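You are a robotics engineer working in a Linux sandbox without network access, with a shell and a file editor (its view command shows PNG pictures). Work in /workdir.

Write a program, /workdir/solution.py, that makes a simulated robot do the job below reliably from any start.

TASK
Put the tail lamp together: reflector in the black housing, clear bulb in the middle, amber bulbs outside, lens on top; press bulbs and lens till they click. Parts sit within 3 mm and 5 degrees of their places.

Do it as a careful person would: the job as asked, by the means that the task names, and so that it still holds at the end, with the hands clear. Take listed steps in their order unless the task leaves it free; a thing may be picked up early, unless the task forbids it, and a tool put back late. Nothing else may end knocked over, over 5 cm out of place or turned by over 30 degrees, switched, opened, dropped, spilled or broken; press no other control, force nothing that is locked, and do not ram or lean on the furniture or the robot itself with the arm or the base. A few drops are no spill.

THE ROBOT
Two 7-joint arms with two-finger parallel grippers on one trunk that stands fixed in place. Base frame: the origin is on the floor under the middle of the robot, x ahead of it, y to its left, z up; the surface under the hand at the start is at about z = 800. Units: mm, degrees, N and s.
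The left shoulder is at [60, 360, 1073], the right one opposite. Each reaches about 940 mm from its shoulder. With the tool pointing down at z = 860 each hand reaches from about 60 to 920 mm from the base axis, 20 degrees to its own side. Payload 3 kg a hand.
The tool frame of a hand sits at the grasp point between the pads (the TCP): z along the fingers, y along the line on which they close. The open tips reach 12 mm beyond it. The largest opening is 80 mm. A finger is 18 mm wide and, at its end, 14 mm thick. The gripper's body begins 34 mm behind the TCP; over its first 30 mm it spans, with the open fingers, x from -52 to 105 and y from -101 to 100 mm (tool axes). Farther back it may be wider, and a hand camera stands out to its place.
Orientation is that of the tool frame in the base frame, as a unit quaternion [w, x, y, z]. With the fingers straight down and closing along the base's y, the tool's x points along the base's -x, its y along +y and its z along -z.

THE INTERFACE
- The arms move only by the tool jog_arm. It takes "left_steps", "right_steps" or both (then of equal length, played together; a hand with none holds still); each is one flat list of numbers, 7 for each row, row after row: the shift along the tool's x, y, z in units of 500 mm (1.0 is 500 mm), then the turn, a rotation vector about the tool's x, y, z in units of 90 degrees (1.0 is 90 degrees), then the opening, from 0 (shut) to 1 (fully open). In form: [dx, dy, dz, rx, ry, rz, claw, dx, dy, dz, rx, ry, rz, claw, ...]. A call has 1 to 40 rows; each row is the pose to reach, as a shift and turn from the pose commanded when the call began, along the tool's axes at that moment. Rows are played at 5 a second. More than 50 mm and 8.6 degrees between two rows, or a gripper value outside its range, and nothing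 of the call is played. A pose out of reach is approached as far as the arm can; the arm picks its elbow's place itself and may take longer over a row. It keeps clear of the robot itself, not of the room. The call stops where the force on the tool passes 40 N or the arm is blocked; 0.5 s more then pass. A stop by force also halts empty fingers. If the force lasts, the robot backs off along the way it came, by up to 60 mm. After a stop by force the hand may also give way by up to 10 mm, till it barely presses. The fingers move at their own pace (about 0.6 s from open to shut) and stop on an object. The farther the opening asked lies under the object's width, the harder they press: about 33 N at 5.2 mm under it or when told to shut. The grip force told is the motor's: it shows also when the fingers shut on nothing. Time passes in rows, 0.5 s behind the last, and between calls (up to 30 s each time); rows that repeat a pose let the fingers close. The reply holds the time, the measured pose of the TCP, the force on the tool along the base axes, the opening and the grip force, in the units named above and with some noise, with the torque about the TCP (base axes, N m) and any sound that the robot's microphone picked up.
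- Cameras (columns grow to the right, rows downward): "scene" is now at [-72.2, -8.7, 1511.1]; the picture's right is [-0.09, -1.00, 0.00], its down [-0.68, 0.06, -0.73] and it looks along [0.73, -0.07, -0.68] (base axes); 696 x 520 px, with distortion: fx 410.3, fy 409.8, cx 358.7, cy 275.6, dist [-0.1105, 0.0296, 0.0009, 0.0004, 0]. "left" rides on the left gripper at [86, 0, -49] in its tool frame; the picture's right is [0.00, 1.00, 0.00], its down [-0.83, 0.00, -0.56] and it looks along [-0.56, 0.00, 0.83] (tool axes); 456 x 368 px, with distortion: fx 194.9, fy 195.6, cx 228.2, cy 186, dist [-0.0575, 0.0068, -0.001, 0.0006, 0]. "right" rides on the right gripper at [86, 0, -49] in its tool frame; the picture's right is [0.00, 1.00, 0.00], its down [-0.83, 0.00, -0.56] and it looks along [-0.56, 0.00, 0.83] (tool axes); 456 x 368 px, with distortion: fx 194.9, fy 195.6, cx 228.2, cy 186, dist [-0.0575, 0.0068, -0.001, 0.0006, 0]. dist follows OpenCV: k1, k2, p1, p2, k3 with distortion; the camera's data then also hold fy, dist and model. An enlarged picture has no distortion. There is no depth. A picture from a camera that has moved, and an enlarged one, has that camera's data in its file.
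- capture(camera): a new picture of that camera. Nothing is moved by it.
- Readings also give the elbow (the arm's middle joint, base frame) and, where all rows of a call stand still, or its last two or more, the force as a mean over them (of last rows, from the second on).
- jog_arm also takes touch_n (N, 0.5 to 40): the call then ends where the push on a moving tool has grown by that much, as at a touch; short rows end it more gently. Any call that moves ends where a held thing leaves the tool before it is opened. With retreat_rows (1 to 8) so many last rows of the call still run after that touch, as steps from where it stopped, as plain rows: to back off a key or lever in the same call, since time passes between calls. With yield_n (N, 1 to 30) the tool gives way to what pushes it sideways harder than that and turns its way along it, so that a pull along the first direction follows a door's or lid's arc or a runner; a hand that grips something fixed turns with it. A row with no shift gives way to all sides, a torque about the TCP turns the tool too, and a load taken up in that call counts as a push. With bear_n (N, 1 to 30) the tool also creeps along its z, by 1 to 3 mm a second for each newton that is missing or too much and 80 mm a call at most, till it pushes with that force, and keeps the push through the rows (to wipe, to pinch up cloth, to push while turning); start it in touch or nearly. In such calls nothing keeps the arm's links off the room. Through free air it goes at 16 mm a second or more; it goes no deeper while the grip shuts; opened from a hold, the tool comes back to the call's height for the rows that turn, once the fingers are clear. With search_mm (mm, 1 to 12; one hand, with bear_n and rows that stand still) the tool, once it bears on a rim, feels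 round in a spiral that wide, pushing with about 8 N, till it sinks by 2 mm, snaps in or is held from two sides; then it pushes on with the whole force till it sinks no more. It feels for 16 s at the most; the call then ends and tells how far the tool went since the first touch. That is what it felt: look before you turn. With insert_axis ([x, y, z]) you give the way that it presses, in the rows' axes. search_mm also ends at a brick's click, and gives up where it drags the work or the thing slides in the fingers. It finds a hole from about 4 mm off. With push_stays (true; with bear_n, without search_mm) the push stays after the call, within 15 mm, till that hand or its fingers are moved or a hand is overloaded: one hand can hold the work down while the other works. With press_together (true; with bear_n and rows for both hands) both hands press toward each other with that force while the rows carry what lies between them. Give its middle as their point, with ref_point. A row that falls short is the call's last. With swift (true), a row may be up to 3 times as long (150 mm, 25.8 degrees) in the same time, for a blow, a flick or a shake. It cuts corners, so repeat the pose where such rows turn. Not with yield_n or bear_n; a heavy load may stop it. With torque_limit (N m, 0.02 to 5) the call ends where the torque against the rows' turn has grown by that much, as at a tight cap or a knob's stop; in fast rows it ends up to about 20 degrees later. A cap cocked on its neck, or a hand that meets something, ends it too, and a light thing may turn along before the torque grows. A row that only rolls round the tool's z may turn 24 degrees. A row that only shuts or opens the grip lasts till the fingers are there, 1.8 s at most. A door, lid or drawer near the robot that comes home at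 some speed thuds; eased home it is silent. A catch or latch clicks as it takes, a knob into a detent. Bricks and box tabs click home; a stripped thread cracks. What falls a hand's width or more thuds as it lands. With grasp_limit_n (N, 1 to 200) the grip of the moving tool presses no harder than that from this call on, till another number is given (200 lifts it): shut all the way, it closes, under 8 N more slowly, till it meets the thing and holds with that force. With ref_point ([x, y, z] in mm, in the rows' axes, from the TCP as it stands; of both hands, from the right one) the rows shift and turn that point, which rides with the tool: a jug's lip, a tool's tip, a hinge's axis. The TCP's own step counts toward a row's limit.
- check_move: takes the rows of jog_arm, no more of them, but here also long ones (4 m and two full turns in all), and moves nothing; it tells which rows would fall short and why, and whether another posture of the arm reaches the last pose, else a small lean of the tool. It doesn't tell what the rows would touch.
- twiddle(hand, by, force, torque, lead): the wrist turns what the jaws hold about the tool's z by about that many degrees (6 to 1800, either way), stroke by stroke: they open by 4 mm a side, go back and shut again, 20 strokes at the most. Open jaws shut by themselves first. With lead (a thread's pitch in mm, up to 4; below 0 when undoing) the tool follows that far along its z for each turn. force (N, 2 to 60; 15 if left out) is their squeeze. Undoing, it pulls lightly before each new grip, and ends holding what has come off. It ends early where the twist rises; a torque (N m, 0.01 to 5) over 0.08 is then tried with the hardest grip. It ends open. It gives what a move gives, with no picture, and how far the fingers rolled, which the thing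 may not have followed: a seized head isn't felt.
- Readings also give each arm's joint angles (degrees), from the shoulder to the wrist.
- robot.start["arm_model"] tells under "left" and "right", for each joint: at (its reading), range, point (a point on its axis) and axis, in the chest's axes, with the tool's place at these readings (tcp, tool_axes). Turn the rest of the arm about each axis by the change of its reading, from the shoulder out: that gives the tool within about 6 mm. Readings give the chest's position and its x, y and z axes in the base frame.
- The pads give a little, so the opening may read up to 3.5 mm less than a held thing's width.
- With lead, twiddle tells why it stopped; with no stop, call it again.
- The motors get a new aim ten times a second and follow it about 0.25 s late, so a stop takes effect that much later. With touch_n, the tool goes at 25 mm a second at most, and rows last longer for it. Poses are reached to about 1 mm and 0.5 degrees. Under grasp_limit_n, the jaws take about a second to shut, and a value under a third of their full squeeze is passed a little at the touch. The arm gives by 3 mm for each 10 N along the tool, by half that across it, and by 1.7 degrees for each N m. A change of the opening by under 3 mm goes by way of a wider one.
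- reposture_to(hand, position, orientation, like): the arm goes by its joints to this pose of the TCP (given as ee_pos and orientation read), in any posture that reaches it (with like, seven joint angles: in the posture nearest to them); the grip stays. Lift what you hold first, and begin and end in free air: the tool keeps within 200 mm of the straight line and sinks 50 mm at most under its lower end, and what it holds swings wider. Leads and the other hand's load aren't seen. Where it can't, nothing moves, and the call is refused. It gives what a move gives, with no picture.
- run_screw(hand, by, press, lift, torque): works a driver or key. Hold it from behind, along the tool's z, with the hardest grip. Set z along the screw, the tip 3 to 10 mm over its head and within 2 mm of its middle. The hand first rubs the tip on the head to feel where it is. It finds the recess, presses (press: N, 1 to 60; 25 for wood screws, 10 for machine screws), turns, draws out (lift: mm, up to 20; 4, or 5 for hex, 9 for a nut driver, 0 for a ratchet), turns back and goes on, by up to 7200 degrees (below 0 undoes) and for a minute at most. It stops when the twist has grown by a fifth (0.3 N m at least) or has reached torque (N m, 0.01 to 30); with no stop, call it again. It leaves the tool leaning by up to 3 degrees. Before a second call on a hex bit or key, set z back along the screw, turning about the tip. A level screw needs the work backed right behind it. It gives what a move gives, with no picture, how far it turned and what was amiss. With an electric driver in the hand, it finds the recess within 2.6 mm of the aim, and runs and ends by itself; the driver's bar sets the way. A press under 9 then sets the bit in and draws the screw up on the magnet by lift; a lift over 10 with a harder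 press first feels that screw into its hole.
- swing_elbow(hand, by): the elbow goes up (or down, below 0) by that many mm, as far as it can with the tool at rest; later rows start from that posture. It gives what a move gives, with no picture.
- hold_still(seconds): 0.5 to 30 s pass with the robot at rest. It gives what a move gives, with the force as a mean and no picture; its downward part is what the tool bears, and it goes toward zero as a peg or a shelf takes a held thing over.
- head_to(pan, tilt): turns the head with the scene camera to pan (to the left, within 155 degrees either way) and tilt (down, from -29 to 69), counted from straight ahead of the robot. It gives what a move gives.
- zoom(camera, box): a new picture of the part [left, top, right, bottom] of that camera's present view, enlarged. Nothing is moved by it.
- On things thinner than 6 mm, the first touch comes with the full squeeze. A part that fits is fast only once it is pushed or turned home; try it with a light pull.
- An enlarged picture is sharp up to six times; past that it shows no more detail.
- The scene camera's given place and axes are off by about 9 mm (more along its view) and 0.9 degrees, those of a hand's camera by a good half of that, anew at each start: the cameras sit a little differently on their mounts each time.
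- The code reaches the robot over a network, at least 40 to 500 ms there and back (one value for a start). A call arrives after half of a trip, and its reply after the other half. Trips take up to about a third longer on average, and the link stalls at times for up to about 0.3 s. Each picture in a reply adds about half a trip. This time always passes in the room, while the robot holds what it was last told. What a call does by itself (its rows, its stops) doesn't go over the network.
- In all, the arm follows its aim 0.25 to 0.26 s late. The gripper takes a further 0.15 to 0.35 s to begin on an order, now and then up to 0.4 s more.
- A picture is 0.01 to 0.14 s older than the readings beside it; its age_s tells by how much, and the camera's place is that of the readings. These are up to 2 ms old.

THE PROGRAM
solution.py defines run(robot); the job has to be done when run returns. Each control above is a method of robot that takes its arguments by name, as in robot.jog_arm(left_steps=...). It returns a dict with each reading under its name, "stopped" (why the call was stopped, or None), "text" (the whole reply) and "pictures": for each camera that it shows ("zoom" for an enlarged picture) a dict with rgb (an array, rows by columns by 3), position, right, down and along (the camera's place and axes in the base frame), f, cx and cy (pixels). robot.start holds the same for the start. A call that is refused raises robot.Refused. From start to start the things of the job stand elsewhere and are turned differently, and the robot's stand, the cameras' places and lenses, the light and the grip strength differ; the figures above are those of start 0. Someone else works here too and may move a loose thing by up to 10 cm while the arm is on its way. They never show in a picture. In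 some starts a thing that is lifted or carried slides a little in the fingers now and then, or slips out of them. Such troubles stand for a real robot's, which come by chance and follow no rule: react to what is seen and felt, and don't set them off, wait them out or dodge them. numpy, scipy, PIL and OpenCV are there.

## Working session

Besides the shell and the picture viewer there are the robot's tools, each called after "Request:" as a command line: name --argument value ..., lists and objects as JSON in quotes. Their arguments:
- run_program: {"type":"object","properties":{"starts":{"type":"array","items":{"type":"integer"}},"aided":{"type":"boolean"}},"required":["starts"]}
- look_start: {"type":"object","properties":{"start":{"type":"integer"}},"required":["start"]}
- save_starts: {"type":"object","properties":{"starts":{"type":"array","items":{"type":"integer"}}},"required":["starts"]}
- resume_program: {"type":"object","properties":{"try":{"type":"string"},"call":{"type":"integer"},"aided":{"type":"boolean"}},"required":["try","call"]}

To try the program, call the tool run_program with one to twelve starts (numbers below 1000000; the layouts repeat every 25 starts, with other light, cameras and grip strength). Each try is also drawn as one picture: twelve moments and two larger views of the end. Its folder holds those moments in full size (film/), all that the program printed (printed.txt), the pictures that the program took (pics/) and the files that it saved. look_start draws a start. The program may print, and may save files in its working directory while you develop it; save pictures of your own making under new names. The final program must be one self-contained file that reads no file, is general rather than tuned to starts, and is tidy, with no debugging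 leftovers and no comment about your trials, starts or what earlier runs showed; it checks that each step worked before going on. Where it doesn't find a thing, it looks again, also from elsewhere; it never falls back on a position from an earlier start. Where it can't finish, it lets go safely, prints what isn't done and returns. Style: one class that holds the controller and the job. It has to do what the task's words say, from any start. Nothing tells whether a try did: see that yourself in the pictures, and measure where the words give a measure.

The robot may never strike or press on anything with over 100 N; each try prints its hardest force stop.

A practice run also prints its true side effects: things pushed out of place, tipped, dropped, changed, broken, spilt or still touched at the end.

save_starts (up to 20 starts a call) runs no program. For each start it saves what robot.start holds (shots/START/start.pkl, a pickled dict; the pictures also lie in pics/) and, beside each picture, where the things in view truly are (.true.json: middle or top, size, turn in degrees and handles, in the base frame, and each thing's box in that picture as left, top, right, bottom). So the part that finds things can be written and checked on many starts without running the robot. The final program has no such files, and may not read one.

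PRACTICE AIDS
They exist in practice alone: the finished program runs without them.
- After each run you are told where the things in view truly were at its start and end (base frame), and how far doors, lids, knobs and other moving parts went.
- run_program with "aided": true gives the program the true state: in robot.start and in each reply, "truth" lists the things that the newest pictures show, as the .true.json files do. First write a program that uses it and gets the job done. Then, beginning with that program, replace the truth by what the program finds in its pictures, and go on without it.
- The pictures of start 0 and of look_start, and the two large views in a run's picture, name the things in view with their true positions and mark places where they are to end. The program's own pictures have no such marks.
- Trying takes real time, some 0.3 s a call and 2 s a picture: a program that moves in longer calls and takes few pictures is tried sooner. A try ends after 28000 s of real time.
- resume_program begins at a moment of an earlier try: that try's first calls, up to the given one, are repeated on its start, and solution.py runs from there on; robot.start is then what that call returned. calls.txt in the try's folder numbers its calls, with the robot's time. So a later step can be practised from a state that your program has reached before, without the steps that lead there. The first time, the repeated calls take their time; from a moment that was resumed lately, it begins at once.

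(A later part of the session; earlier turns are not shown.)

Request:
run_program --starts '[0,102,108,103]' --aided true

```text
start 0: the program ran to its end; ended at 323 s after 232 calls; force stops 0; side effects: none; picture: runs/017_start0/film.png
truly, at the start (base frame, mm): tail lamp housing middle [746.0, -118.0, 812.0], turned -94.0 degrees; lamp reflector middle [610.0, -29.0, 813.0], turned -155.0 degrees; amber bulb middle [812.0, 66.0, 830.0], turned -88.0 degrees; clear bulb middle [813.0, 22.0, 830.0], turned -88.0 degrees; amber bulb middle [810.0, 110.0, 830.0], turned -88.0 degrees; tail lamp lens middle [612.0, -200.0, 815.0], turned -112.0 degrees; bulb block middle [812.0, 66.0, 809.0], turned -88.0 degrees; used spark plug middle [840.0, -251.0, 810.0], turned -102.0 degrees; new spark plug middle [840.0, -303.0, 810.0], turned -82.0 degrees; long engine bolt middle [839.0, -110.0, 808.0], turned -80.0 degrees
truly, at the end (base frame, mm): tail lamp housing middle [746.0, -117.0, 812.0], turned -95.0 degrees; lamp reflector middle [745.0, -117.0, 821.0], turned -95.0 degrees; amber bulb middle [741.0, -167.0, 829.0], turned -97.0 degrees; clear bulb middle [746.0, -117.0, 829.0], turned -95.0 degrees; amber bulb middle [750.0, -67.0, 829.0], turned -94.0 degrees; tail lamp lens middle [746.0, -117.0, 840.0], turned -94.0 degrees
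truly, parts that move: vice jaw slides from 0 (shut) to 60 (open) mm: 36 at the start, 36 to 36 on the way, 36 at the end; vice handle turns from 0 (shut) to 5400 (open) degrees: 3240 at the start, 3240 to 3240 on the way, 3240 at the end; battery pack latch turns from 0 (shut) to 14 (open) degrees: -0 at the start, -0 to -0 on the way, -0 at the end; spark plug tester button slides from 0 (shut) to 3 (open) mm: -0 at the start, -0 to -0 on the way, -0 at the end; contact arm of the spark plug tester turns from 0 (shut) to 108 (open) degrees: 108 at the start, 108 to 108 on the way, 108 at the end
The tail lamp is together.
['search reflector', 'slid reflector', 'slid reflector'] t=323 cpu=71 pics=68

start 102: the program ran to its end; ended at 314 s after 218 calls; force stops 0; side effects: none; picture: runs/017_start102/film.png
truly, at the start (base frame, mm): tail lamp housing middle [752.0, -152.0, 812.0], turned -87.0 degrees; lamp reflector middle [605.0, 31.0, 813.0], turned -72.0 degrees; amber bulb middle [803.0, 67.0, 830.0], turned -94.0 degrees; clear bulb middle [801.0, 23.0, 830.0], turned -94.0 degrees; amber bulb middle [806.0, 111.0, 830.0], turned -94.0 degrees; tail lamp lens middle [671.0, -322.0, 815.0], turned 166.0 degrees; new spark plug middle [840.0, -303.0, 810.0], turned -82.0 degrees; used spark plug middle [840.0, -251.0, 810.0], turned -102.0 degrees; bulb block middle [803.0, 67.0, 809.0], turned -94.0 degrees; blue rag middle [866.0, -392.0, 803.0], its own corners [[794.0, -336.0, 803.0], [814.0, -464.0, 803.0], [940.0, -448.0, 805.0], [921.0, -320.0, 804.0]], 100% lying open; long engine bolt middle [839.0, -110.0, 808.0], turned -80.0 degrees; battery pack latch middle [845.0, -500.0, 831.0], turned to -0.0 degrees (shut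 0.0, open 14.0); vice jaw middle [950.0, 144.0, 868.0], slid to 36.0 (shut 0.0, open 60.0); wire brush middle [930.0, -200.0, 820.0], turned -87.0 degrees; vice handle middle [950.0, 153.0, 852.0], turned to 3240.0 degrees (shut 0.0, open 5400.0)
truly, at the end (base frame, mm): tail lamp housing middle [750.0, -155.0, 812.0], turned -87.0 degrees; lamp reflector middle [750.0, -155.0, 821.0], turned -87.0 degrees; amber bulb middle [752.0, -205.0, 829.0], turned -88.0 degrees; clear bulb middle [750.0, -155.0, 829.0], turned -87.0 degrees; amber bulb middle [747.0, -105.0, 829.0], turned -87.0 degrees; tail lamp lens middle [750.0, -155.0, 840.0], turned 93.0 degrees
truly, parts that move: battery pack latch turns from 0 (shut) to 14 (open) degrees: -0 at the start, -0 to -0 on the way, -0 at the end; vice jaw slides from 0 (shut) to 60 (open) mm: 36 at the start, 36 to 36 on the way, 36 at the end; vice handle turns from 0 (shut) to 5400 (open) degrees: 3240 at the start, 3240 to 3240 on the way, 3240 at the end; spark plug tester button slides from 0 (shut) to 3 (open) mm: -0 at the start, -0 to -0 on the way, -0 at the end; contact arm of the spark plug tester turns from 0 (shut) to 108 (open) degrees: 108 at the start, 108 to 108 on the way, 108 at the end
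The tail lamp is together.
['slid reflector', 'slid lens'] t=314 cpu=67 pics=65

start 108: the program ran to its end; ended at 307 s after 207 calls; force stops 0; side effects: none; picture: runs/017_start108/film.png
truly, at the start (base frame, mm): tail lamp housing middle [753.0, -102.0, 812.0], turned 140.0 degrees; lamp reflector middle [615.0, -136.0, 813.0], turned 122.0 degrees; amber bulb middle [700.0, 71.0, 830.0], turned -39.0 degrees; clear bulb middle [734.0, 43.0, 830.0], turned -39.0 degrees; amber bulb middle [666.0, 99.0, 830.0], turned -39.0 degrees; tail lamp lens middle [751.0, -325.0, 815.0], turned -58.0 degrees; vice jaw middle [711.0, 208.0, 868.0], slid to 36.0 (shut 0.0, open 60.0); vice handle middle [705.0, 214.0, 852.0], turned to 3240.0 degrees (shut 0.0, open 5400.0); parts scale tare button middle [671.0, 508.0, 979.0], slid to -0.0 (shut 0.0, open 2.0); bulb block middle [700.0, 71.0, 809.0], turned -39.0 degrees; long engine bolt middle [812.0, -50.0, 808.0], turned -35.0 degrees; used spark plug middle [913.0, -149.0, 810.0], turned -57.0 degrees; drive boss middle [933.0, 85.0, 837.0], turned -45.0 degrees; parts scale middle [693.0, 608.0, 969.0], turned -45.0 degrees; new spark plug middle [949.0, -186.0, 810.0], turned -37.0 degrees
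truly, at the end (base frame, mm): tail lamp housing middle [754.0, -103.0, 812.0], turned 139.0 degrees; lamp reflector middle [754.0, -103.0, 821.0], turned 139.0 degrees; amber bulb middle [792.0, -136.0, 829.0], turned -41.0 degrees; clear bulb middle [754.0, -103.0, 829.0], turned -41.0 degrees; amber bulb middle [716.0, -70.0, 829.0], turned -41.0 degrees; tail lamp lens middle [754.0, -103.0, 840.0], turned -40.0 degrees; steel parts dish middle [481.0, 707.0, 981.0], turned -45.0 degrees; top tool cabinet drawer middle [517.0, 687.0, 872.0], slid to 0.0 (shut 0.0, open 375.0); parts scale middle [693.0, 608.0, 969.0], turned -45.0 degrees; vice jaw middle [711.0, 208.0, 868.0], slid to 36.0 (shut 0.0, open 60.0); vice handle middle [705.0, 214.0, 852.0], turned to 3240.0 degrees (shut 0.0, open 5400.0); second tool cabinet drawer middle [517.0, 687.0, 779.0], slid to 0.0 (shut 0.0, open 375.0)
truly, parts that move: vice jaw slides from 0 (shut) to 60 (open) mm: 36 at the start, 36 to 36 on the way, 36 at the end; vice handle turns from 0 (shut) to 5400 (open) degrees: 3240 at the start, 3240 to 3240 on the way, 3240 at the end; parts scale tare button slides from 0 (shut) to 2 (open) mm: -0 at the start, -0 to -0 on the way, -0 at the end; top tool cabinet drawer slides from 0 (shut) to 375 (open) mm: 0 at the start, 0 to 0 on the way, 0 at the end; second tool cabinet drawer slides from 0 (shut) to 375 (open) mm: 0 at the start, 0 to 0 on the way, 0 at the end; spark plug tester button slides from 0 (shut) to 3 (open) mm: -0 at the start, -0 to -0 on the way, -0 at the end; battery pack latch turns from 0 (shut) to 14 (open) degrees: -0 at the start, -0 to -0 on the way, -0 at the end
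The tail lamp is together.
['retry amber'] t=307 cpu=55 pics=64

start 103: the program ran to its end; ended at 294 s after 201 calls; force stops 0; side effects: none; picture: runs/017_start103/film.png
truly, at the start (base frame, mm): tail lamp housing middle [756.0, -69.0, 812.0], turned -101.0 degrees; lamp reflector middle [636.0, 86.0, 813.0], turned -85.0 degrees; amber bulb middle [817.0, 103.0, 830.0], turned -76.0 degrees; clear bulb middle [828.0, 60.0, 830.0], turned -76.0 degrees; amber bulb middle [806.0, 146.0, 830.0], turned -76.0 degrees; tail lamp lens middle [655.0, -141.0, 815.0], turned -96.0 degrees; bulb block middle [817.0, 103.0, 809.0], turned -76.0 degrees; used spark plug middle [890.0, -201.0, 810.0], turned -102.0 degrees; new spark plug middle [890.0, -253.0, 810.0], turned -82.0 degrees
truly, at the end (base frame, mm): tail lamp housing middle [757.0, -68.0, 812.0], turned -101.0 degrees; lamp reflector middle [757.0, -68.0, 821.0], turned -101.0 degrees; amber bulb middle [747.0, -117.0, 829.0], turned -101.0 degrees; clear bulb middle [757.0, -68.0, 829.0], turned -102.0 degrees; amber bulb middle [767.0, -19.0, 829.0], turned -100.0 degrees; tail lamp lens middle [757.0, -68.0, 840.0], turned -101.0 degrees
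truly, parts that move: battery pack latch turns from 0 (shut) to 14 (open) degrees: -0 at the start, -0 to -0 on the way, -0 at the end; vice jaw slides from 0 (shut) to 60 (open) mm: 36 at the start, 36 to 36 on the way, 36 at the end; vice handle turns from 0 (shut) to 5400 (open) degrees: 3240 at the start, 3240 to 3240 on the way, 3240 at the end; contact arm of the spark plug tester turns from 0 (shut) to 108 (open) degrees: 108 at the start, 108 to 108 on the way, 108 at the end
The tail lamp is together.
['slid reflector', 'slid lens'] t=294 cpu=66 pics=65
```

Request:
run_program --starts '[201,204,206,207,209,210,211,212,213,214,215,216]' --aided true

```text
start 201: the program ran to its end; ended at 336 s after 229 calls; force stops 0; side effects: none; picture: runs/018_start201/film.png
truly, at the start (base frame, mm): tail lamp housing middle [695.0, -226.0, 812.0], turned 84.0 degrees; lamp reflector middle [586.0, -62.0, 813.0], turned -91.0 degrees; amber bulb middle [752.0, -39.0, 830.0], turned -108.0 degrees; clear bulb middle [738.0, -81.0, 830.0], turned -108.0 degrees; amber bulb middle [765.0, 3.0, 830.0], turned -108.0 degrees; tail lamp lens middle [586.0, -258.0, 815.0], turned 102.0 degrees; bulb block middle [752.0, -39.0, 809.0], turned -108.0 degrees; used spark plug middle [840.0, -351.0, 810.0], turned -102.0 degrees; new spark plug middle [840.0, -403.0, 810.0], turned -82.0 degrees; long engine bolt middle [839.0, -210.0, 808.0], turned -80.0 degrees
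truly, at the end (base frame, mm): tail lamp housing middle [697.0, -226.0, 812.0], turned 85.0 degrees; lamp reflector middle [697.0, -226.0, 821.0], turned -95.0 degrees; amber bulb middle [692.0, -276.0, 829.0], turned -97.0 degrees; clear bulb middle [697.0, -226.0, 829.0], turned -95.0 degrees; amber bulb middle [702.0, -176.0, 829.0], turned -96.0 degrees; tail lamp lens middle [697.0, -226.0, 840.0], turned 85.0 degrees
truly, parts that move: battery pack latch turns from 0 (shut) to 14 (open) degrees: -0 at the start, -0 to -0 on the way, -0 at the end; vice jaw slides from 0 (shut) to 60 (open) mm: 36 at the start, 36 to 36 on the way, 36 at the end; vice handle turns from 0 (shut) to 5400 (open) degrees: 3240 at the start, 3240 to 3240 on the way, 3240 at the end; contact arm of the spark plug tester turns from 0 (shut) to 108 (open) degrees: 108 at the start, 108 to 108 on the way, 108 at the end; spark plug tester button slides from 0 (shut) to 3 (open) mm: -0 at the start, -0 to -0 on the way, -0 at the end
The tail lamp is together.
['retry reflector', 'slid clear', 'slid amber', 'STOP stopped in row 4 (right hand): the held thing left the tool; the commanded pose ', 'search lens', 'search lens'] t=336 cpu=60 pics=70

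start 204: the program ran to its end; ended at 302 s after 206 calls; force stops 0; side effects: none; picture: runs/018_start204/film.png
truly, at the start (base frame, mm): tail lamp housing middle [770.0, -117.0, 812.0], turned -89.0 degrees; lamp reflector middle [673.0, 38.0, 813.0], turned 73.0 degrees; amber bulb middle [793.0, 79.0, 830.0], turned -68.0 degrees; clear bulb middle [810.0, 38.0, 830.0], turned -68.0 degrees; amber bulb middle [777.0, 120.0, 830.0], turned -68.0 degrees; tail lamp lens middle [763.0, -301.0, 815.0], turned -65.0 degrees; bulb block middle [793.0, 79.0, 809.0], turned -68.0 degrees; new spark plug middle [890.0, -253.0, 810.0], turned -82.0 degrees; used spark plug middle [890.0, -201.0, 810.0], turned -102.0 degrees
truly, at the end (base frame, mm): tail lamp housing middle [771.0, -114.0, 812.0], turned -89.0 degrees; lamp reflector middle [771.0, -114.0, 821.0], turned 91.0 degrees; amber bulb middle [772.0, -164.0, 829.0], turned -88.0 degrees; clear bulb middle [771.0, -114.0, 829.0], turned -89.0 degrees; amber bulb middle [770.0, -64.0, 829.0], turned -88.0 degrees; tail lamp lens middle [771.0, -114.0, 840.0], turned -89.0 degrees
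truly, parts that move: battery pack latch turns from 0 (shut) to 14 (open) degrees: -0 at the start, -0 to -0 on the way, -0 at the end; vice jaw slides from 0 (shut) to 60 (open) mm: 36 at the start, 36 to 36 on the way, 36 at the end; vice handle turns from 0 (shut) to 5400 (open) degrees: 3240 at the start, 3240 to 3240 on the way, 3240 at the end; contact arm of the spark plug tester turns from 0 (shut) to 108 (open) degrees: 108 at the start, 108 to 108 on the way, 108 at the end
The tail lamp is together.
[] t=302 cpu=68 pics=65

start 206: the program ran to its end; ended at 379 s after 210 calls; force stops 0; side effects: none; picture: runs/018_start206/film.png
truly, at the start (base frame, mm): tail lamp housing middle [770.0, -144.0, 812.0], turned -60.0 degrees; lamp reflector middle [648.0, 93.0, 813.0], turned -87.0 degrees; amber bulb middle [764.0, 88.0, 830.0], turned -105.0 degrees; clear bulb middle [752.0, 45.0, 830.0], turned -105.0 degrees; amber bulb middle [775.0, 130.0, 830.0], turned -105.0 degrees; tail lamp lens middle [660.0, -214.0, 815.0], turned -90.0 degrees; bulb block middle [764.0, 88.0, 809.0], turned -105.0 degrees; battery pack latch middle [894.0, -450.0, 831.0], turned to -0.0 degrees (shut 0.0, open 14.0); new spark plug middle [890.0, -253.0, 810.0], turned -82.0 degrees; blue rag middle [916.0, -342.0, 803.0], its own corners [[844.0, -286.0, 803.0], [864.0, -414.0, 803.0], [990.0, -398.0, 805.0], [971.0, -270.0, 804.0]], 100% lying open; used spark plug middle [890.0, -201.0, 810.0], turned -102.0 degrees
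truly, at the end (base frame, mm): tail lamp housing middle [771.0, -144.0, 812.0], turned -61.0 degrees; lamp reflector middle [770.0, -144.0, 821.0], turned -61.0 degrees; amber bulb middle [795.0, -188.0, 829.0], turned -59.0 degrees; clear bulb middle [771.0, -144.0, 829.0], turned -63.0 degrees; amber bulb middle [746.0, -101.0, 829.0], turned -61.0 degrees; tail lamp lens middle [771.0, -144.0, 840.0], turned -61.0 degrees
truly, parts that move: battery pack latch turns from 0 (shut) to 14 (open) degrees: -0 at the start, -0 to -0 on the way, -0 at the end; spark plug tester button slides from 0 (shut) to 3 (open) mm: -0 at the start, -0 to -0 on the way, -0 at the end; contact arm of the spark plug tester turns from 0 (shut) to 108 (open) degrees: 108 at the start, 108 to 108 on the way, 108 at the end; vice jaw slides from 0 (shut) to 60 (open) mm: 36 at the start, 36 to 36 on the way, 36 at the end; vice handle turns from 0 (shut) to 5400 (open) degrees: 3240 at the start, 3240 to 3240 on the way, 3240 at the end
The tail lamp is together.
['slid lens', 'slid lens'] t=379 cpu=68 pics=65

start 207: the program ran to its end; ended at 343 s after 245 calls; force stops 0; side effects: none; picture: runs/018_start207/film.png
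truly, at the start (base frame, mm): tail lamp housing middle [723.0, -123.0, 812.0], turned -88.0 degrees; lamp reflector middle [628.0, 3.0, 813.0], turned -87.0 degrees; amber bulb middle [795.0, 60.0, 830.0], turned -61.0 degrees; clear bulb middle [817.0, 22.0, 830.0], turned -61.0 degrees; amber bulb middle [774.0, 99.0, 830.0], turned -61.0 degrees; tail lamp lens middle [596.0, -199.0, 815.0], turned -105.0 degrees; bulb block middle [795.0, 60.0, 809.0], turned -61.0 degrees; vice jaw middle [950.0, 144.0, 868.0], slid to 36.0 (shut 0.0, open 60.0); used spark plug middle [840.0, -251.0, 810.0], turned -102.0 degrees; new spark plug middle [840.0, -303.0, 810.0], turned -82.0 degrees; vice handle middle [950.0, 153.0, 852.0], turned to 3240.0 degrees (shut 0.0, open 5400.0); long engine bolt middle [839.0, -110.0, 808.0], turned -80.0 degrees
truly, at the end (base frame, mm): tail lamp housing middle [725.0, -119.0, 812.0], turned -88.0 degrees; lamp reflector middle [725.0, -120.0, 821.0], turned -88.0 degrees; amber bulb middle [727.0, -169.0, 829.0], turned -88.0 degrees; clear bulb middle [725.0, -119.0, 829.0], turned -87.0 degrees; amber bulb middle [723.0, -69.0, 829.0], turned -88.0 degrees; tail lamp lens middle [725.0, -119.0, 840.0], turned -87.0 degrees
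truly, parts that move: vice jaw slides from 0 (shut) to 60 (open) mm: 36 at the start, 36 to 36 on the way, 36 at the end; vice handle turns from 0 (shut) to 5400 (open) degrees: 3240 at the start, 3240 to 3240 on the way, 3240 at the end; battery pack latch turns from 0 (shut) to 14 (open) degrees: -0 at the start, -0 to -0 on the way, -0 at the end; spark plug tester button slides from 0 (shut) to 3 (open) mm: -0 at the start, -0 to -0 on the way, -0 at the end; contact arm of the spark plug tester turns from 0 (shut) to 108 (open) degrees: 108 at the start, 108 to 108 on the way, 108 at the end
The tail lamp is together.
['retry reflector', 'retry reflector', 'retry reflector', 'slid reflector', 'retry reflector', 'retry reflector'] t=343 cpu=65 pics=74

start 209: the program ran to its end; ended at 320 s after 225 calls; force stops 0; side effects: none; picture: runs/018_start209/film.png
truly, at the start (base frame, mm): tail lamp housing middle [793.0, -98.0, 812.0], turned -92.0 degrees; lamp reflector middle [676.0, -60.0, 813.0], turned -122.0 degrees; amber bulb middle [799.0, 102.0, 830.0], turned -116.0 degrees; clear bulb middle [780.0, 63.0, 830.0], turned -116.0 degrees; amber bulb middle [819.0, 142.0, 830.0], turned -116.0 degrees; tail lamp lens middle [685.0, -241.0, 815.0], turned 112.0 degrees; bulb block middle [799.0, 102.0, 809.0], turned -116.0 degrees
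truly, at the end (base frame, mm): tail lamp housing middle [791.0, -100.0, 812.0], turned -93.0 degrees; lamp reflector middle [791.0, -99.0, 821.0], turned -93.0 degrees; amber bulb middle [789.0, -149.0, 829.0], turned -92.0 degrees; clear bulb middle [791.0, -100.0, 829.0], turned -93.0 degrees; amber bulb middle [794.0, -50.0, 829.0], turned -92.0 degrees; tail lamp lens middle [791.0, -100.0, 840.0], turned 87.0 degrees
truly, parts that move: battery pack latch turns from 0 (shut) to 14 (open) degrees: -0 at the start, -0 to -0 on the way, -0 at the end; spark plug tester button slides from 0 (shut) to 3 (open) mm: -0 at the start, -0 to -0 on the way, -0 at the end; vice jaw slides from 0 (shut) to 60 (open) mm: 36 at the start, 36 to 36 on the way, 36 at the end; vice handle turns from 0 (shut) to 5400 (open) degrees: 3240 at the start, 3240 to 3240 on the way, 3240 at the end; contact arm of the spark plug tester turns from 0 (shut) to 108 (open) degrees: 108 at the start, 108 to 108 on the way, 108 at the end
The tail lamp is together.
['retry reflector', 'slid reflector'] t=320 cpu=71 pics=68

start 210: the program ran to its end; ended at 268 s after 191 calls; force stops 0; side effects: none; picture: runs/018_start210/film.png
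truly, at the start (base frame, mm): tail lamp housing middle [731.0, -115.0, 812.0], turned -89.0 degrees; lamp reflector middle [561.0, 13.0, 813.0], turned 82.0 degrees; amber bulb middle [647.0, 95.0, 830.0], turned -84.0 degrees; clear bulb middle [652.0, 51.0, 830.0], turned -84.0 degrees; amber bulb middle [642.0, 139.0, 830.0], turned -84.0 degrees; tail lamp lens middle [640.0, -181.0, 815.0], turned 100.0 degrees; bulb block middle [647.0, 95.0, 809.0], turned -84.0 degrees; vice jaw middle [950.0, 194.0, 868.0], slid to 36.0 (shut 0.0, open 60.0)
truly, at the end (base frame, mm): tail lamp housing middle [734.0, -113.0, 812.0], turned -89.0 degrees; lamp reflector middle [733.0, -113.0, 821.0], turned 92.0 degrees; amber bulb middle [735.0, -163.0, 829.0], turned -88.0 degrees; clear bulb middle [734.0, -113.0, 829.0], turned -89.0 degrees; amber bulb middle [732.0, -63.0, 829.0], turned -89.0 degrees; tail lamp lens middle [734.0, -113.0, 840.0], turned 92.0 degrees
truly, parts that move: vice jaw slides from 0 (shut) to 60 (open) mm: 36 at the start, 36 to 36 on the way, 36 at the end; battery pack latch turns from 0 (shut) to 14 (open) degrees: -0 at the start, -0 to -0 on the way, -0 at the end; vice handle turns from 0 (shut) to 5400 (open) degrees: 3240 at the start, 3240 to 3240 on the way, 3240 at the end; contact arm of the spark plug tester turns from 0 (shut) to 108 (open) degrees: 108 at the start, 108 to 108 on the way, 108 at the end
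The tail lamp is together.
[] t=268 cpu=55 pics=59

start 211: the program ran to its end; ended at 310 s after 185 calls; force stops 0; side effects: none; picture: runs/018_start211/film.png
truly, at the start (base frame, mm): tail lamp housing middle [721.0, -61.0, 812.0], turned -82.0 degrees; lamp reflector middle [591.0, 124.0, 813.0], turned -74.0 degrees; amber bulb middle [699.0, 150.0, 830.0], turned -68.0 degrees; clear bulb middle [715.0, 109.0, 830.0], turned -68.0 degrees; amber bulb middle [682.0, 191.0, 830.0], turned -68.0 degrees; tail lamp lens middle [600.0, -96.0, 815.0], turned -85.0 degrees; bulb block middle [699.0, 150.0, 809.0], turned -68.0 degrees; vice jaw middle [950.0, 244.0, 868.0], slid to 36.0 (shut 0.0, open 60.0); new spark plug middle [840.0, -203.0, 810.0], turned -82.0 degrees; used spark plug middle [840.0, -151.0, 810.0], turned -102.0 degrees; vice handle middle [950.0, 253.0, 852.0], turned to 3240.0 degrees (shut 0.0, open 5400.0); blue rag middle [866.0, -292.0, 803.0], its own corners [[794.0, -236.0, 803.0], [814.0, -364.0, 803.0], [940.0, -348.0, 805.0], [921.0, -220.0, 804.0]], 100% lying open; battery pack latch middle [844.0, -400.0, 831.0], turned to -0.0 degrees (shut 0.0, open 14.0)
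truly, at the end (base frame, mm): tail lamp housing middle [721.0, -61.0, 812.0], turned -82.0 degrees; lamp reflector middle [721.0, -61.0, 821.0], turned -82.0 degrees; amber bulb middle [728.0, -110.0, 829.0], turned -82.0 degrees; clear bulb middle [721.0, -61.0, 829.0], turned -83.0 degrees; amber bulb middle [715.0, -11.0, 829.0], turned -83.0 degrees; tail lamp lens middle [721.0, -61.0, 840.0], turned -82.0 degrees
truly, parts that move: vice jaw slides from 0 (shut) to 60 (open) mm: 36 at the start, 36 to 36 on the way, 36 at the end; vice handle turns from 0 (shut) to 5400 (open) degrees: 3240 at the start, 3240 to 3240 on the way, 3240 at the end; battery pack latch turns from 0 (shut) to 14 (open) degrees: -0 at the start, -0 to -0 on the way, -0 at the end; spark plug tester button slides from 0 (shut) to 3 (open) mm: -0 at the start, -0 to -0 on the way, -0 at the end; contact arm of the spark plug tester turns from 0 (shut) to 108 (open) degrees: 108 at the start, 108 to 108 on the way, 108 at the end
The tail lamp is together.
['slid clear'] t=310 cpu=52 pics=59

start 212: the program ran to its end; ended at 552 s after 278 calls; force stops 0; side effects: none; picture: runs/018_start212/film.png
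truly, at the start (base frame, mm): tail lamp housing middle [731.0, -150.0, 812.0], turned 73.0 degrees; lamp reflector middle [647.0, 31.0, 813.0], turned -95.0 degrees; amber bulb middle [740.0, 38.0, 830.0], turned -95.0 degrees; clear bulb middle [736.0, -6.0, 830.0], turned -95.0 degrees; amber bulb middle [745.0, 81.0, 830.0], turned -95.0 degrees; tail lamp lens middle [605.0, -242.0, 815.0], turned 71.0 degrees; bulb block middle [740.0, 38.0, 809.0], turned -95.0 degrees; vice jaw middle [950.0, 144.0, 868.0], slid to 36.0 (shut 0.0, open 60.0); vice handle middle [950.0, 153.0, 852.0], turned to 3240.0 degrees (shut 0.0, open 5400.0); long engine bolt middle [839.0, -110.0, 808.0], turned -80.0 degrees; used spark plug middle [840.0, -251.0, 810.0], turned -102.0 degrees
truly, at the end (base frame, mm): tail lamp housing middle [730.0, -150.0, 812.0], turned 73.0 degrees; lamp reflector middle [730.0, -150.0, 821.0], turned -107.0 degrees; amber bulb middle [740.0, 38.0, 830.0], turned -95.0 degrees; clear bulb middle [736.0, -6.0, 830.0], turned -95.0 degrees; amber bulb middle [745.0, 81.0, 830.0], turned -95.0 degrees; tail lamp lens middle [605.0, -242.0, 815.0], turned 71.0 degrees
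truly, parts that move: vice jaw slides from 0 (shut) to 60 (open) mm: 36 at the start, 36 to 36 on the way, 36 at the end; vice handle turns from 0 (shut) to 5400 (open) degrees: 3240 at the start, 3240 to 3240 on the way, 3240 at the end; battery pack latch turns from 0 (shut) to 14 (open) degrees: -0 at the start, -0 to -0 on the way, -0 at the end; spark plug tester button slides from 0 (shut) to 3 (open) mm: -0 at the start, -0 to -0 on the way, -0 at the end; contact arm of the spark plug tester turns from 0 (shut) to 108 (open) degrees: 108 at the start, 108 to 108 on the way, 108 at the end
Stopped: the reflector part could not be picked. Not fitted: reflector, clear, amber, amber, lens
['STOP stopped in row 1 (right hand): the held thing left the tool; the commanded pose ', 'search reflector', 'STOP stopped in row 1 (right hand): the held thing left the tool; the commanded pose ', 'search reflector', 'retry reflector', 'retry reflector', 'retry reflector', 'slid reflector', 'retry reflector', 'slid reflector', 'slid reflector', 'retry reflector', 'slid reflector', 'retry reflector', 'slid reflector', 'retry reflector', 'STOP stopped in row 4 (right hand): the held thing left the tool; the commanded pose ', 'search reflector', 'search reflector', 'search reflector', 'search reflector', 'search reflector', 'search reflector', 'search reflector', 'search reflector', 'search reflector', 'search reflector', 'search reflector', 'search reflector', 'search reflector'] t=552 cpu=106 pics=95

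start 213: the program ran to its end; ended at 441 s after 312 calls; force stops 0; side effects: none; picture: runs/018_start213/film.png
truly, at the start (base frame, mm): tail lamp housing middle [762.0, -144.0, 812.0], turned -92.0 degrees; lamp reflector middle [643.0, -34.0, 813.0], turned -93.0 degrees; amber bulb middle [799.0, 50.0, 830.0], turned -72.0 degrees; clear bulb middle [813.0, 8.0, 830.0], turned -72.0 degrees; amber bulb middle [786.0, 92.0, 830.0], turned -72.0 degrees; tail lamp lens middle [743.0, -361.0, 815.0], turned 31.0 degrees; bulb block middle [799.0, 50.0, 809.0], turned -72.0 degrees; vice jaw middle [1000.0, 144.0, 868.0], slid to 36.0 (shut 0.0, open 60.0); vice handle middle [1000.0, 153.0, 852.0], turned to 3240.0 degrees (shut 0.0, open 5400.0); used spark plug middle [890.0, -251.0, 810.0], turned -102.0 degrees; new spark plug middle [890.0, -303.0, 810.0], turned -82.0 degrees
truly, at the end (base frame, mm): tail lamp housing middle [768.0, -140.0, 812.0], turned -92.0 degrees; lamp reflector middle [768.0, -140.0, 821.0], turned -92.0 degrees; amber bulb middle [767.0, -190.0, 829.0], turned -91.0 degrees; clear bulb middle [768.0, -140.0, 829.0], turned -92.0 degrees; amber bulb middle [769.0, -90.0, 829.0], turned -92.0 degrees; tail lamp lens middle [768.0, -140.0, 840.0], turned 88.0 degrees
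truly, parts that move: vice jaw slides from 0 (shut) to 60 (open) mm: 36 at the start, 36 to 36 on the way, 36 at the end; vice handle turns from 0 (shut) to 5400 (open) degrees: 3240 at the start, 3240 to 3240 on the way, 3240 at the end; battery pack latch turns from 0 (shut) to 14 (open) degrees: -0 at the start, -0 to -0 on the way, -0 at the end; contact arm of the spark plug tester turns from 0 (shut) to 108 (open) degrees: 108 at the start, 108 to 108 on the way, 108 at the end; spark plug tester button slides from 0 (shut) to 3 (open) mm: -0 at the start, -0 to -0 on the way, -0 at the end
The tail lamp is together.
['slid reflector', 'retry reflector', 'retry reflector', 'slid reflector', 'retry reflector', 'retry reflector', 'retry reflector', 'slid reflector', 'retry reflector', 'slid reflector', 'retry reflector', 'slid reflector', 'STOP stopped in row 4 (right hand): the held thing left the tool; the commanded pose ', 'thud', 'search reflector'] t=441 cpu=77 pics=93

start 214: the program ran to its end; ended at 33 s after 15 calls; force stops 0; side effects: none; picture: runs/018_start214/film.png
truly, at the start (base frame, mm): tail lamp housing middle [781.0, -107.0, 812.0], turned -101.0 degrees; lamp reflector middle [670.0, -14.0, 813.0], turned 112.0 degrees; amber bulb middle [810.0, 65.0, 830.0], turned -73.0 degrees; clear bulb middle [823.0, 23.0, 830.0], turned -73.0 degrees; amber bulb middle [798.0, 107.0, 830.0], turned -73.0 degrees; tail lamp lens middle [636.0, -220.0, 815.0], turned -86.0 degrees; used spark plug middle [890.0, -251.0, 810.0], turned -102.0 degrees; new spark plug middle [890.0, -303.0, 810.0], turned -82.0 degrees; long engine bolt middle [889.0, -110.0, 808.0], turned -80.0 degrees; blue rag middle [916.0, -392.0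, 803.0], its own corners [[844.0, -336.0, 803.0], [864.0, -464.0, 803.0], [990.0, -448.0, 805.0], [971.0, -320.0, 804.0]], 100% lying open; battery pack latch middle [894.0, -500.0, 831.0], turned to -0.0 degrees (shut 0.0, open 14.0); wire brush middle [980.0, -200.0, 820.0], turned -87.0 degrees; bulb block middle [810.0, 65.0, 809.0], turned -73.0 degrees
truly, at the end (base frame, mm): tail lamp housing middle [781.0, -107.0, 812.0], turned -101.0 degrees; lamp reflector middle [670.0, -14.0, 813.0], turned 112.0 degrees; amber bulb middle [810.0, 65.0, 830.0], turned -73.0 degrees; clear bulb middle [823.0, 23.0, 830.0], turned -73.0 degrees; amber bulb middle [798.0, 107.0, 830.0], turned -73.0 degrees; tail lamp lens middle [636.0, -220.0, 815.0], turned -86.0 degrees; bulb block middle [810.0, 65.0, 809.0], turned -73.0 degrees; long engine bolt middle [889.0, -110.0, 808.0], turned -80.0 degrees; used spark plug middle [890.0, -251.0, 810.0], turned -102.0 degrees; new spark plug middle [890.0, -303.0, 810.0], turned -82.0 degrees
truly, parts that move: battery pack latch turns from 0 (shut) to 14 (open) degrees: -0 at the start, -0 to -0 on the way, -0 at the end
le) @ slide.T, mesh) for t in turns])
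                      ~~~~~~~~~~~~~~^^^^^^^^^^^^^^^^^^^^^^^^^^^^^^^^^^^^^^^^^^^^^^^^^^^^^^^^^^^^^^^^^^^^^^^^^
  File "solution.py", line 322, in agreement
    sides.append(cv2.remap(colours, pixels, None, cv2.INTER_LINEAR, borderValue=(np.nan,) * 3))
                 ~~~~~~~~~^^^^^^^^^^^^^^^^^^^^^^^^^^^^^^^^^^^^^^^^^^^^^^^^^^^^^^^^^^^^^^^^^^^^
cv2.error: OpenCV(4.12.0) /io/opencv/modules/imgproc/src/imgwarp.cpp:1713: error: (-215:Assertion failed) dst.cols < SHRT_MAX && dst.rows < SHRT_MAX && src.cols < SHRT_MAX && src.rows < SHRT_MAX in function 'remap'


[] t=32 cpu=15 pics=5

start 215: the program ran to its end; ended at 323 s after 197 calls; force stops 0; side effects: none; picture: runs/018_start215/film.png
truly, at the start (base frame, mm): tail lamp housing middle [776.0, -228.0, 812.0], turned 88.0 degrees; lamp reflector middle [685.0, -68.0, 813.0], turned -100.0 degrees; amber bulb middle [775.0, -14.0, 830.0], turned -96.0 degrees; clear bulb middle [771.0, -57.0, 830.0], turned -96.0 degrees; amber bulb middle [780.0, 30.0, 830.0], turned -96.0 degrees; tail lamp lens middle [648.0, -263.0, 815.0], turned -82.0 degrees; bulb block middle [775.0, -14.0, 809.0], turned -96.0 degrees
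truly, at the end (base frame, mm): tail lamp housing middle [777.0, -227.0, 812.0], turned 89.0 degrees; lamp reflector middle [777.0, -228.0, 821.0], turned -91.0 degrees; amber bulb middle [776.0, -277.0, 829.0], turned -92.0 degrees; clear bulb middle [777.0, -227.0, 829.0], turned -91.0 degrees; amber bulb middle [778.0, -177.0, 829.0], turned -92.0 degrees; tail lamp lens middle [777.0, -227.0, 840.0], turned -91.0 degrees
truly, parts that move: battery pack latch turns from 0 (shut) to 14 (open) degrees: -0 at the start, -0 to -0 on the way, -0 at the end; vice jaw slides from 0 (shut) to 60 (open) mm: 36 at the start, 36 to 36 on the way, 36 at the end; contact arm of the spark plug tester turns from 0 (shut) to 108 (open) degrees: 108 at the start, 108 to 108 on the way, 108 at the end; vice handle turns from 0 (shut) to 5400 (open) degrees: 3240 at the start, 3240 to 3240 on the way, 3240 at the end
The tail lamp is together.
['search reflector'] t=323 cpu=55 pics=61

start 216: the program ran to its end; ended at 345 s after 214 calls; force stops 0; side effects: none; picture: runs/018_start216/film.png
truly, at the start (base frame, mm): tail lamp housing middle [734.0, -80.0, 812.0], turned -90.0 degrees; lamp reflector middle [607.0, -13.0, 813.0], turned -173.0 degrees; amber bulb middle [782.0, 103.0, 830.0], turned -75.0 degrees; clear bulb middle [793.0, 60.0, 830.0], turned -75.0 degrees; amber bulb middle [771.0, 145.0, 830.0], turned -75.0 degrees; tail lamp lens middle [635.0, -200.0, 815.0], turned 78.0 degrees; bulb block middle [782.0, 103.0, 809.0], turned -75.0 degrees
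truly, at the end (base frame, mm): tail lamp housing middle [735.0, -80.0, 812.0], turned -90.0 degrees; lamp reflector middle [735.0, -80.0, 821.0], turned -90.0 degrees; amber bulb middle [735.0, -130.0, 829.0], turned -90.0 degrees; clear bulb middle [735.0, -80.0, 829.0], turned -90.0 degrees; amber bulb middle [734.0, -30.0, 829.0], turned -89.0 degrees; tail lamp lens middle [735.0, -80.0, 840.0], turned 91.0 degrees
truly, parts that move: battery pack latch turns from 0 (shut) to 14 (open) degrees: -0 at the start, -0 to -0 on the way, -0 at the end; vice jaw slides from 0 (shut) to 60 (open) mm: 36 at the start, 36 to 36 on the way, 36 at the end; vice handle turns from 0 (shut) to 5400 (open) degrees: 3240 at the start, 3240 to 3240 on the way, 3240 at the end; contact arm of the spark plug tester turns from 0 (shut) to 108 (open) degrees: 108 at the start, 108 to 108 on the way, 108 at the end
The tail lamp is together.
['slid reflector', 'retry reflector', 'slid reflector', 'slid amber', 'slid amber'] t=345 cpu=71 pics=68
```

```bash
cd /workdir && awk '/> fit \(reflector/{f=1} /> fit \(clear/{f=0} f' runs/018_start207/log.txt | grep -v "(6, 6, 0)" | cut -c1-190 | head -120
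```

```text
> fit (reflector 0)
> pick (reflector 0)
> plan (reflector 0)
< plan (right 92.40 0 92.68)
    58.0 r  [688.5, -141.5, 897.7] F [0.0, 0.6, 0.1] M [0.02, 0.06, 0.0] op 65.2 0.1 q47 119.3 -157.4   
> approach (reflector 92.40 0 0)
    62.1 r  [628.7, 2.4, 900.2] F [0.7, -0.9, -0.4] M [0.02, 0.0, -0.03] op 65.2 0.0 q47 97.8 -58.0   
    pic 13 pick:reflector_approach:reflector
      match reflector (65, 65, 0) (0.67 [627.12   2.63 799.57] yaw93.1) tilt0.0 [0.44, 0.42]
    64.1 r  [626.4, 1.8, 855.7] F [0.7, -0.4, -0.7] M [0.02, -0.01, -0.02] op 65.2 0.0 q47 98.7 -58.9   
    pic 14 pick:reflector_approach:reflector
      match reflector (65, 65, 0) (0.66 [626.7    2.96 799.57] yaw93.0) tilt0.0 [0.44, 0.4]
    66.7 r {'touch_n': 4} [626.7, 3.5, 825.7] F [0.3, 0.1, 0.5] M [0.06, 0.0, -0.01] op 65.2 0.1 q47 98.0 -58.6   
    67.7 r {'touch_n': 4} [626.8, 3.6, 825.8] F [-0.3, -0.5, -0.7] M [0.0, 0.03, 0.01] op 65.2 0.1 q47 98.0 -58.6   
    68.7 r {'touch_n': 4} [627.8, 2.6, 825.8] F [0.1, -0.1, 0.6] M [0.01, -0.01, 0.01] op 65.2 0.1 q47 97.5 -59.0   
    69.7 r {'touch_n': 4} [626.6, 2.8, 825.6] F [-0.3, 0.1, 0.3] M [0.01, -0.03, -0.03] op 65.2 0.0 q47 97.7 -59.0   
    pic 15 pick:reflector_approach:reflector
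      match reflector (65, 65, 0) (0.63 [626.17   2.76 799.57] yaw93.0) tilt0.0 [0.34, 0.29]
< approach True
    71.8 r {'grasp_limit_n': 20} [626.6, 2.4, 825.3] F [0.0, 0.2, 0.6] M [-0.03, 0.0, -0.01] op 48.6 18.2 q47 98.0 -59.1   
    pic 16 fit:reflector_pick:reflector
      match reflector (10, 10, 0) (0.61 [624.92   2.48 799.57] yaw93.4) tilt0.0 [0.04, 0.04]
   held [-0.18  1.75 25.73] yaw93.4 92.99999999999997
> lower_in (0)
    73.9 r  [626.8, 2.4, 889.4] F [0.2, -0.2, 0.7] M [0.01, 0.01, -0.01] op 48.6 18.4 q47 98.2 -59.1   
> sight_lamp (0)
    74.9 r  [626.8, 2.3, 899.5] F [-0.9, 0.3, -0.9] M [-0.04, -0.01, 0.02] op 48.6 18.2 q47 98.1 -59.1   
    76.9 r  [599.2, -129.4, 927.8] F [-0.1, -0.3, 0.1] M [0.03, 0.0, 0.05] op 48.6 17.8 q47 118.6 -69.2   
    pic 17 lower_in_sight_lamp
      match housing (135, 135, 0) (0.68 [ 723.27 -122.    799.57] yaw92.5) tilt0.0 [0.41, 0.4]
> slid ()
    pic 18 lower_in_slid
      match reflector (1, 2, 0) (0.58 [ 597.75 -128.54  902.08] yaw92.9) tilt0.4 []
      match reflector (12, 2, 10) (0.59 [ 597.78 -128.47  902.  ] yaw92.9) tilt0.5 []
< slid False
    81.4 r  [724.5, -122.4, 888.1] F [-0.2, 0.1, -0.4] M [0.0, 0.02, -0.01] op 48.6 17.9 q47 88.7 -72.8   
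    83.4 r {'touch_n': 4} [723.6, -123.3, 858.4] F [-0.2, 0.5, -1.1] M [-0.01, -0.02, -0.01] op 48.6 18.2 q47 89.1 -72.8   
> slid ()
    pic 19 lower_in_slid
      match reflector (1, 2, 0) (0.63 [ 722.08 -123.33  832.67] yaw92.6) tilt0.2 []
      match reflector (12, 2, 10) (0.64 [ 722.09 -122.91  832.32] yaw92.5) tilt0.3 []
< slid False
    85.0 r {'touch_n': 4} [723.7, -122.9, 851.3] F [0.0, -0.2, -0.3] M [0.02, 0.03, -0.04] op 48.6 18.0 q47 89.0 -72.7   
    86.0 r {'touch_n': 4} [724.8, -122.2, 851.3] F [0.7, -0.3, -0.9] M [0.0, -0.03, -0.01] op 48.6 18.0 q47 88.6 -72.7   
    87.3 r {'touch_n': 4} [724.8, -121.9, 849.1] F [-0.5, 0.7, -0.4] M [0.03, 0.01, 0.02] op 48.6 18.1 q47 88.5 -72.7 stopped in row 3 (right hand): the force  
    88.8 r  [726.3, -121.5, 889.2] F [0.0, 0.0, -0.2] M [-0.01, 0.0, 0.0] op 48.6 18.3 q47 87.9 -72.6   
> sight_lamp (0)
    89.8 r  [726.4, -121.4, 900.5] F [-0.1, 0.2, 0.1] M [-0.01, 0.05, 0.01] op 48.6 18.3 q47 87.8 -72.6   
    91.8 r  [601.9, -126.4, 930.2] F [0.8, -0.2, -0.4] M [-0.01, 0.0, 0.0] op 48.6 18.0 q47 117.5 -68.2   
    pic 20 lower_in_sight_lamp
      match housing (135, 135, 0) (0.68 [ 723.27 -122.5   799.57] yaw92.5) tilt0.0 [0.41, 0.38]
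> slid ()
    pic 21 lower_in_slid
      match reflector (1, 2, 0) (0.58 [ 600.49 -126.56  904.48] yaw92.4) tilt0.5 []
      match reflector (12, 2, 10) (0.59 [ 600.44 -125.96  903.95] yaw92.5) tilt0.3 []
< slid False
    96.3 r  [726.5, -123.2, 890.4] F [0.4, -1.0, -0.5] M [0.02, -0.02, 0.0] op 48.6 18.4 q47 87.8 -71.9   
    98.4 r {'touch_n': 4} [725.9, -123.0, 860.0] F [0.1, -0.9, 0.3] M [-0.03, -0.01, -0.01] op 48.6 18.3 q47 88.1 -72.6   
> slid ()
    pic 22 lower_in_slid
      match reflector (1, 2, 0) (0.64 [ 724.29 -122.76  834.28] yaw92.4) tilt0.5 []
      match reflector (12, 2, 10) (0.64 [ 724.32 -122.69  834.3 ] yaw92.5) tilt0.4 []
< slid False
    100.0 r {'touch_n': 4} [725.6, -122.7, 852.2] F [-0.2, -0.5, -1.3] M [0.03, -0.01, 0.02] op 48.6 18.1 q47 88.1 -72.5   
    101.0 r {'touch_n': 4} [725.7, -122.7, 852.4] F [-0.7, -0.4, 0.1] M [0.0, 0.0, -0.02] op 48.6 17.6 q47 88.1 -72.5   
    102.0 r {'touch_n': 4} [724.6, -123.0, 852.3] F [0.1, -0.5, -0.3] M [-0.01, -0.04, 0.01] op 48.6 18.0 q47 89.2 -72.7   
    103.6 r {'touch_n': 4} [725.5, -123.0, 848.7] F [-0.1, 0.1, -0.4] M [-0.01, 0.02, 0.0] op 48.6 18.0 q47 88.9 -72.7 stopped in row 5 (right hand): the force  
    105.0 r  [724.7, -123.0, 888.7] F [-0.2, -1.0, -0.2] M [0.01, 0.01, -0.02] op 48.6 17.5 q47 88.6 -72.7   
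> sight_lamp (0)
    106.0 r  [724.7, -123.2, 900.1] F [0.2, -0.4, 0.4] M [-0.01, 0.01, -0.02] op 48.6 17.9 q47 88.4 -72.7   
    108.1 r  [597.6, -126.8, 928.7] F [0.6, 0.8, -0.2] M [-0.04, -0.03, 0.01] op 48.6 18.3 q47 118.4 -68.2   
    pic 23 lower_in_sight_lamp
      match housing (135, 135, 0) (0.68 [ 724.56 -122.18  799.57] yaw92.5) tilt0.0 [0.41, 0.39]
> slid ()
    pic 24 lower_in_slid
      match reflector (1, 2, 0) (0.59 [ 596.31 -126.76  902.99] yaw92.4) tilt0.6 []
      match reflector (12, 2, 10) (0.59 [ 596.34 -126.51  902.76] yaw92.5) tilt0.6 []
< slid False
    112.3 r  [724.2, -122.4, 888.4] F [0.2, 0.7, -0.3] M [-0.02, 0.02, 0.03] op 48.6 18.4 q47 88.2 -71.8   
    114.3 r {'touch_n': 4} [724.8, -122.6, 859.9] F [-0.2, 0.1, -0.6] M [0.0, 0.01, -0.01] op 48.6 18.0 q47 88.3 -72.6   
> slid ()
    pic 25 lower_in_slid
      match reflector (1, 2, 0) (0.63 [ 722.72 -122.62  834.18] yaw92.4) tilt0.5 []
      match reflector (12, 2, 10) (0.64 [ 722.73 -122.17  833.81] yaw92.5) tilt0.5 []
< slid False
    116.0 r {'touch_n': 4} [724.5, -122.7, 850.9] F [0.0, -1.0, -1.5] M [0.02, 0.01, 0.01] op 48.6 18.6 q47 88.2 -72.5   
    117.0 r {'touch_n': 4} [725.5, -122.6, 851.8] F [-0.1, 0.1, -0.2] M [0.03, 0.03, -0.02] op 48.6 17.8 q47 88.0 -72.6   
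    119.0 r {'touch_n': 4} [725.2, -122.6, 845.7] F [0.1, 0.0, 0.6] M [0.11, -0.01, -0.04] op 48.6 18.6 q47 88.7 -72.7 stopped in row 7 (right hand): the force  
    120.5 r  [724.9, -122.0, 889.6] F [-0.7, 0.9, -0.5] M [-0.02, 0.02, -0.01] op 48.6 18.3 q47 88.0 -72.6   
> sight_lamp (0)
    121.5 r  [725.1, -121.0, 899.5] F [-0.2, 0.1, -0.2] M [-0.02, 0.02, -0.02] op 48.6 17.7 q47 87.8 -72.5   
    123.5 r  [601.6, -126.6, 930.0] F [-0.5, 1.0, -0.9] M [-0.03, -0.01, 0.0] op 48.6 17.7 q47 117.7 -68.1   
    pic 26 lower_in_sight_lamp
      match housing (135, 135, 0) (0.68 [ 724.52 -122.14  799.57] yaw92.7) tilt0.0 [0.41, 0.39]
> slid ()
    pic 27 lower_in_slid
      match reflector (1, 2, 0) (0.37 [ 599.96 -127.68  904.28] yaw92.4) tilt0.5 []
      match reflector (12, 2, 10) (0.58 [ 600.15 -125.52  903.78] yaw92.8) tilt2.7 []
< slid True
   held [-1.28  1.33 26.22] yaw92.8
    127.9 r  [725.4, -120.8, 889.4] F [-0.2, 0.1, -0.4] M [0.02, -0.02, 0.0] op 48.6 17.8 q47 86.8 -69.3   
    129.9 r {'touch_n': 4} [726.4, -121.7, 859.2] F [0.4, -0.5, 0.0] M [0.0, 0.04, 0.01] op 48.6 17.9 q47 86.8 -69.1   
> slid ()
    pic 28 lower_in_slid
      match reflector (1, 2, 0) (0.64 [ 724.93 -121.92  832.95] yaw92.6) tilt0.4 []
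      match reflector (12, 2, 10) (0.64 [ 724.95 -122.29  833.33] yaw92.4) tilt0.5 []
< slid False
    131.6 r {'touch_n': 4} [726.8, -121.8, 852.1] F [-0.5, 0.5, -0.5] M [-0.01, 0.0, -0.01] op 48.6 17.8 q47 86.7 -69.8   
    133.2 r {'touch_n': 4} [726.8, -120.8, 849.7] F [-0.8, -0.4, 0.6] M [0.01, -0.01, -0.05] op 48.6 17.8 q47 87.1 -69.8 stopped in row 5 (right hand): the force  
    134.7 r  [727.3, -121.0, 889.3] F [0.1, 0.2, -0.1] M [0.01, 0.01, 0.04] op 48.6 17.9 q47 86.1 -69.8   
> sight_lamp (0)
    135.7 r  [725.9, -121.0, 899.4] F [0.2, 0.3, 0.1] M [0.02, 0.01, -0.02] op 48.6 18.1 q47 86.2 -69.8   
    137.7 r  [601.7, -127.3, 929.1] F [-0.2, -1.2, -0.8] M [0.01, 0.04, -0.04] op 48.6 18.3 q47 116.6 -65.1   
    pic 29 lower_in_sight_lamp
      match housing (135, 135, 0) (0.68 [ 724.77 -121.97  799.57] yaw92.7) tilt0.0 [0.4, 0.39]
> slid ()
    pic 30 lower_in_slid
      match reflector (1, 2, 0) (0.58 [ 600.19 -127.15  902.86] yaw92.5) tilt0.6 []
      match reflector (12, 2, 10) (0.59 [ 600.18 -127.33  903.24] yaw92.5) tilt0.6 []
< slid False
```

```bash
cd /workdir && cat runs/018_start214/log.txt | cut -c1-190 | head -30
```

```text
    2.1 l  [379.6, 400.7, 1090.3] F [0.1, 0.3, 0.5] M [0.02, 0.01, -0.02] op 80.2 0.0 q47 154.1 -3.8   
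    4.7 r  [378.5, -396.9, 1090.9] F [-0.2, -0.3, 0.7] M [0.0, 0.0, -0.03] op 80.0 0.0 q47 154.2 -3.2   
> search (lamp)
> survey (lamp)
    pic 1 search:lamp_survey:lamp
      match housing (330, 330, 0) (0.50 [ 737.6  -112.76  800.  ] yaw79.7) tilt0.0 [0.23, 0.16]
      match housing (6, 6, 0) (0.08 [675.4  -63.25 800.  ] yaw94.0) tilt0.0 []
< survey True
> search (reflector)
> survey (reflector)
    pic 2 search:reflector_survey:reflector
      match reflector (330, 330, 0) (0.35 [632.   -22.76 800.  ] yaw111.1) tilt0.0 [0.16, 0.13]
      match reflector (6, 6, 0) (0.04 [675.85 -61.48 800.  ] yaw86.4) tilt0.0 []
    pic 3 search:reflector_survey:reflector
      match reflector (330, 330, 0) (0.42 [637.89 -28.59 800.  ] yaw111.6) tilt0.0 [0.25, 0.18]
      match reflector (6, 6, 0) (0.10 [685.78 218.52 800.  ] yaw90.6) tilt0.0 []
    pic 4 search:reflector_survey:reflector
      match reflector (330, 330, 0) (0.13 [ 707.28 -101.77  800.  ] yaw79.1) tilt0.0 [0.13, 0.09]
      match reflector (6, 6, 0) (0.04 [ 642.83 -362.15  800.  ] yaw93.4) tilt0.0 []
< survey False
    29.1 r  [485.0, -239.8, 1042.1] F [-0.3, -0.5, -0.6] M [-0.01, 0.0, -0.02] op 80.0 0.1 q47 137.6 -61.1   
    32.4 r  [588.4, -77.5, 996.8] F [0.3, 0.1, -0.6] M [0.02, 0.01, -0.02] op 80.0 0.0 q47 128.3 -124.0   
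    pic 5 search:reflector
Traceback (most recent call last):
  File "solution.py", line 863, in run
    try: job.run()
         ~~~~~~~^^
  File "solution.py", line 781, in run
    self.search(thing)
    ~~~~~~~~~~~^^^^^^^
```

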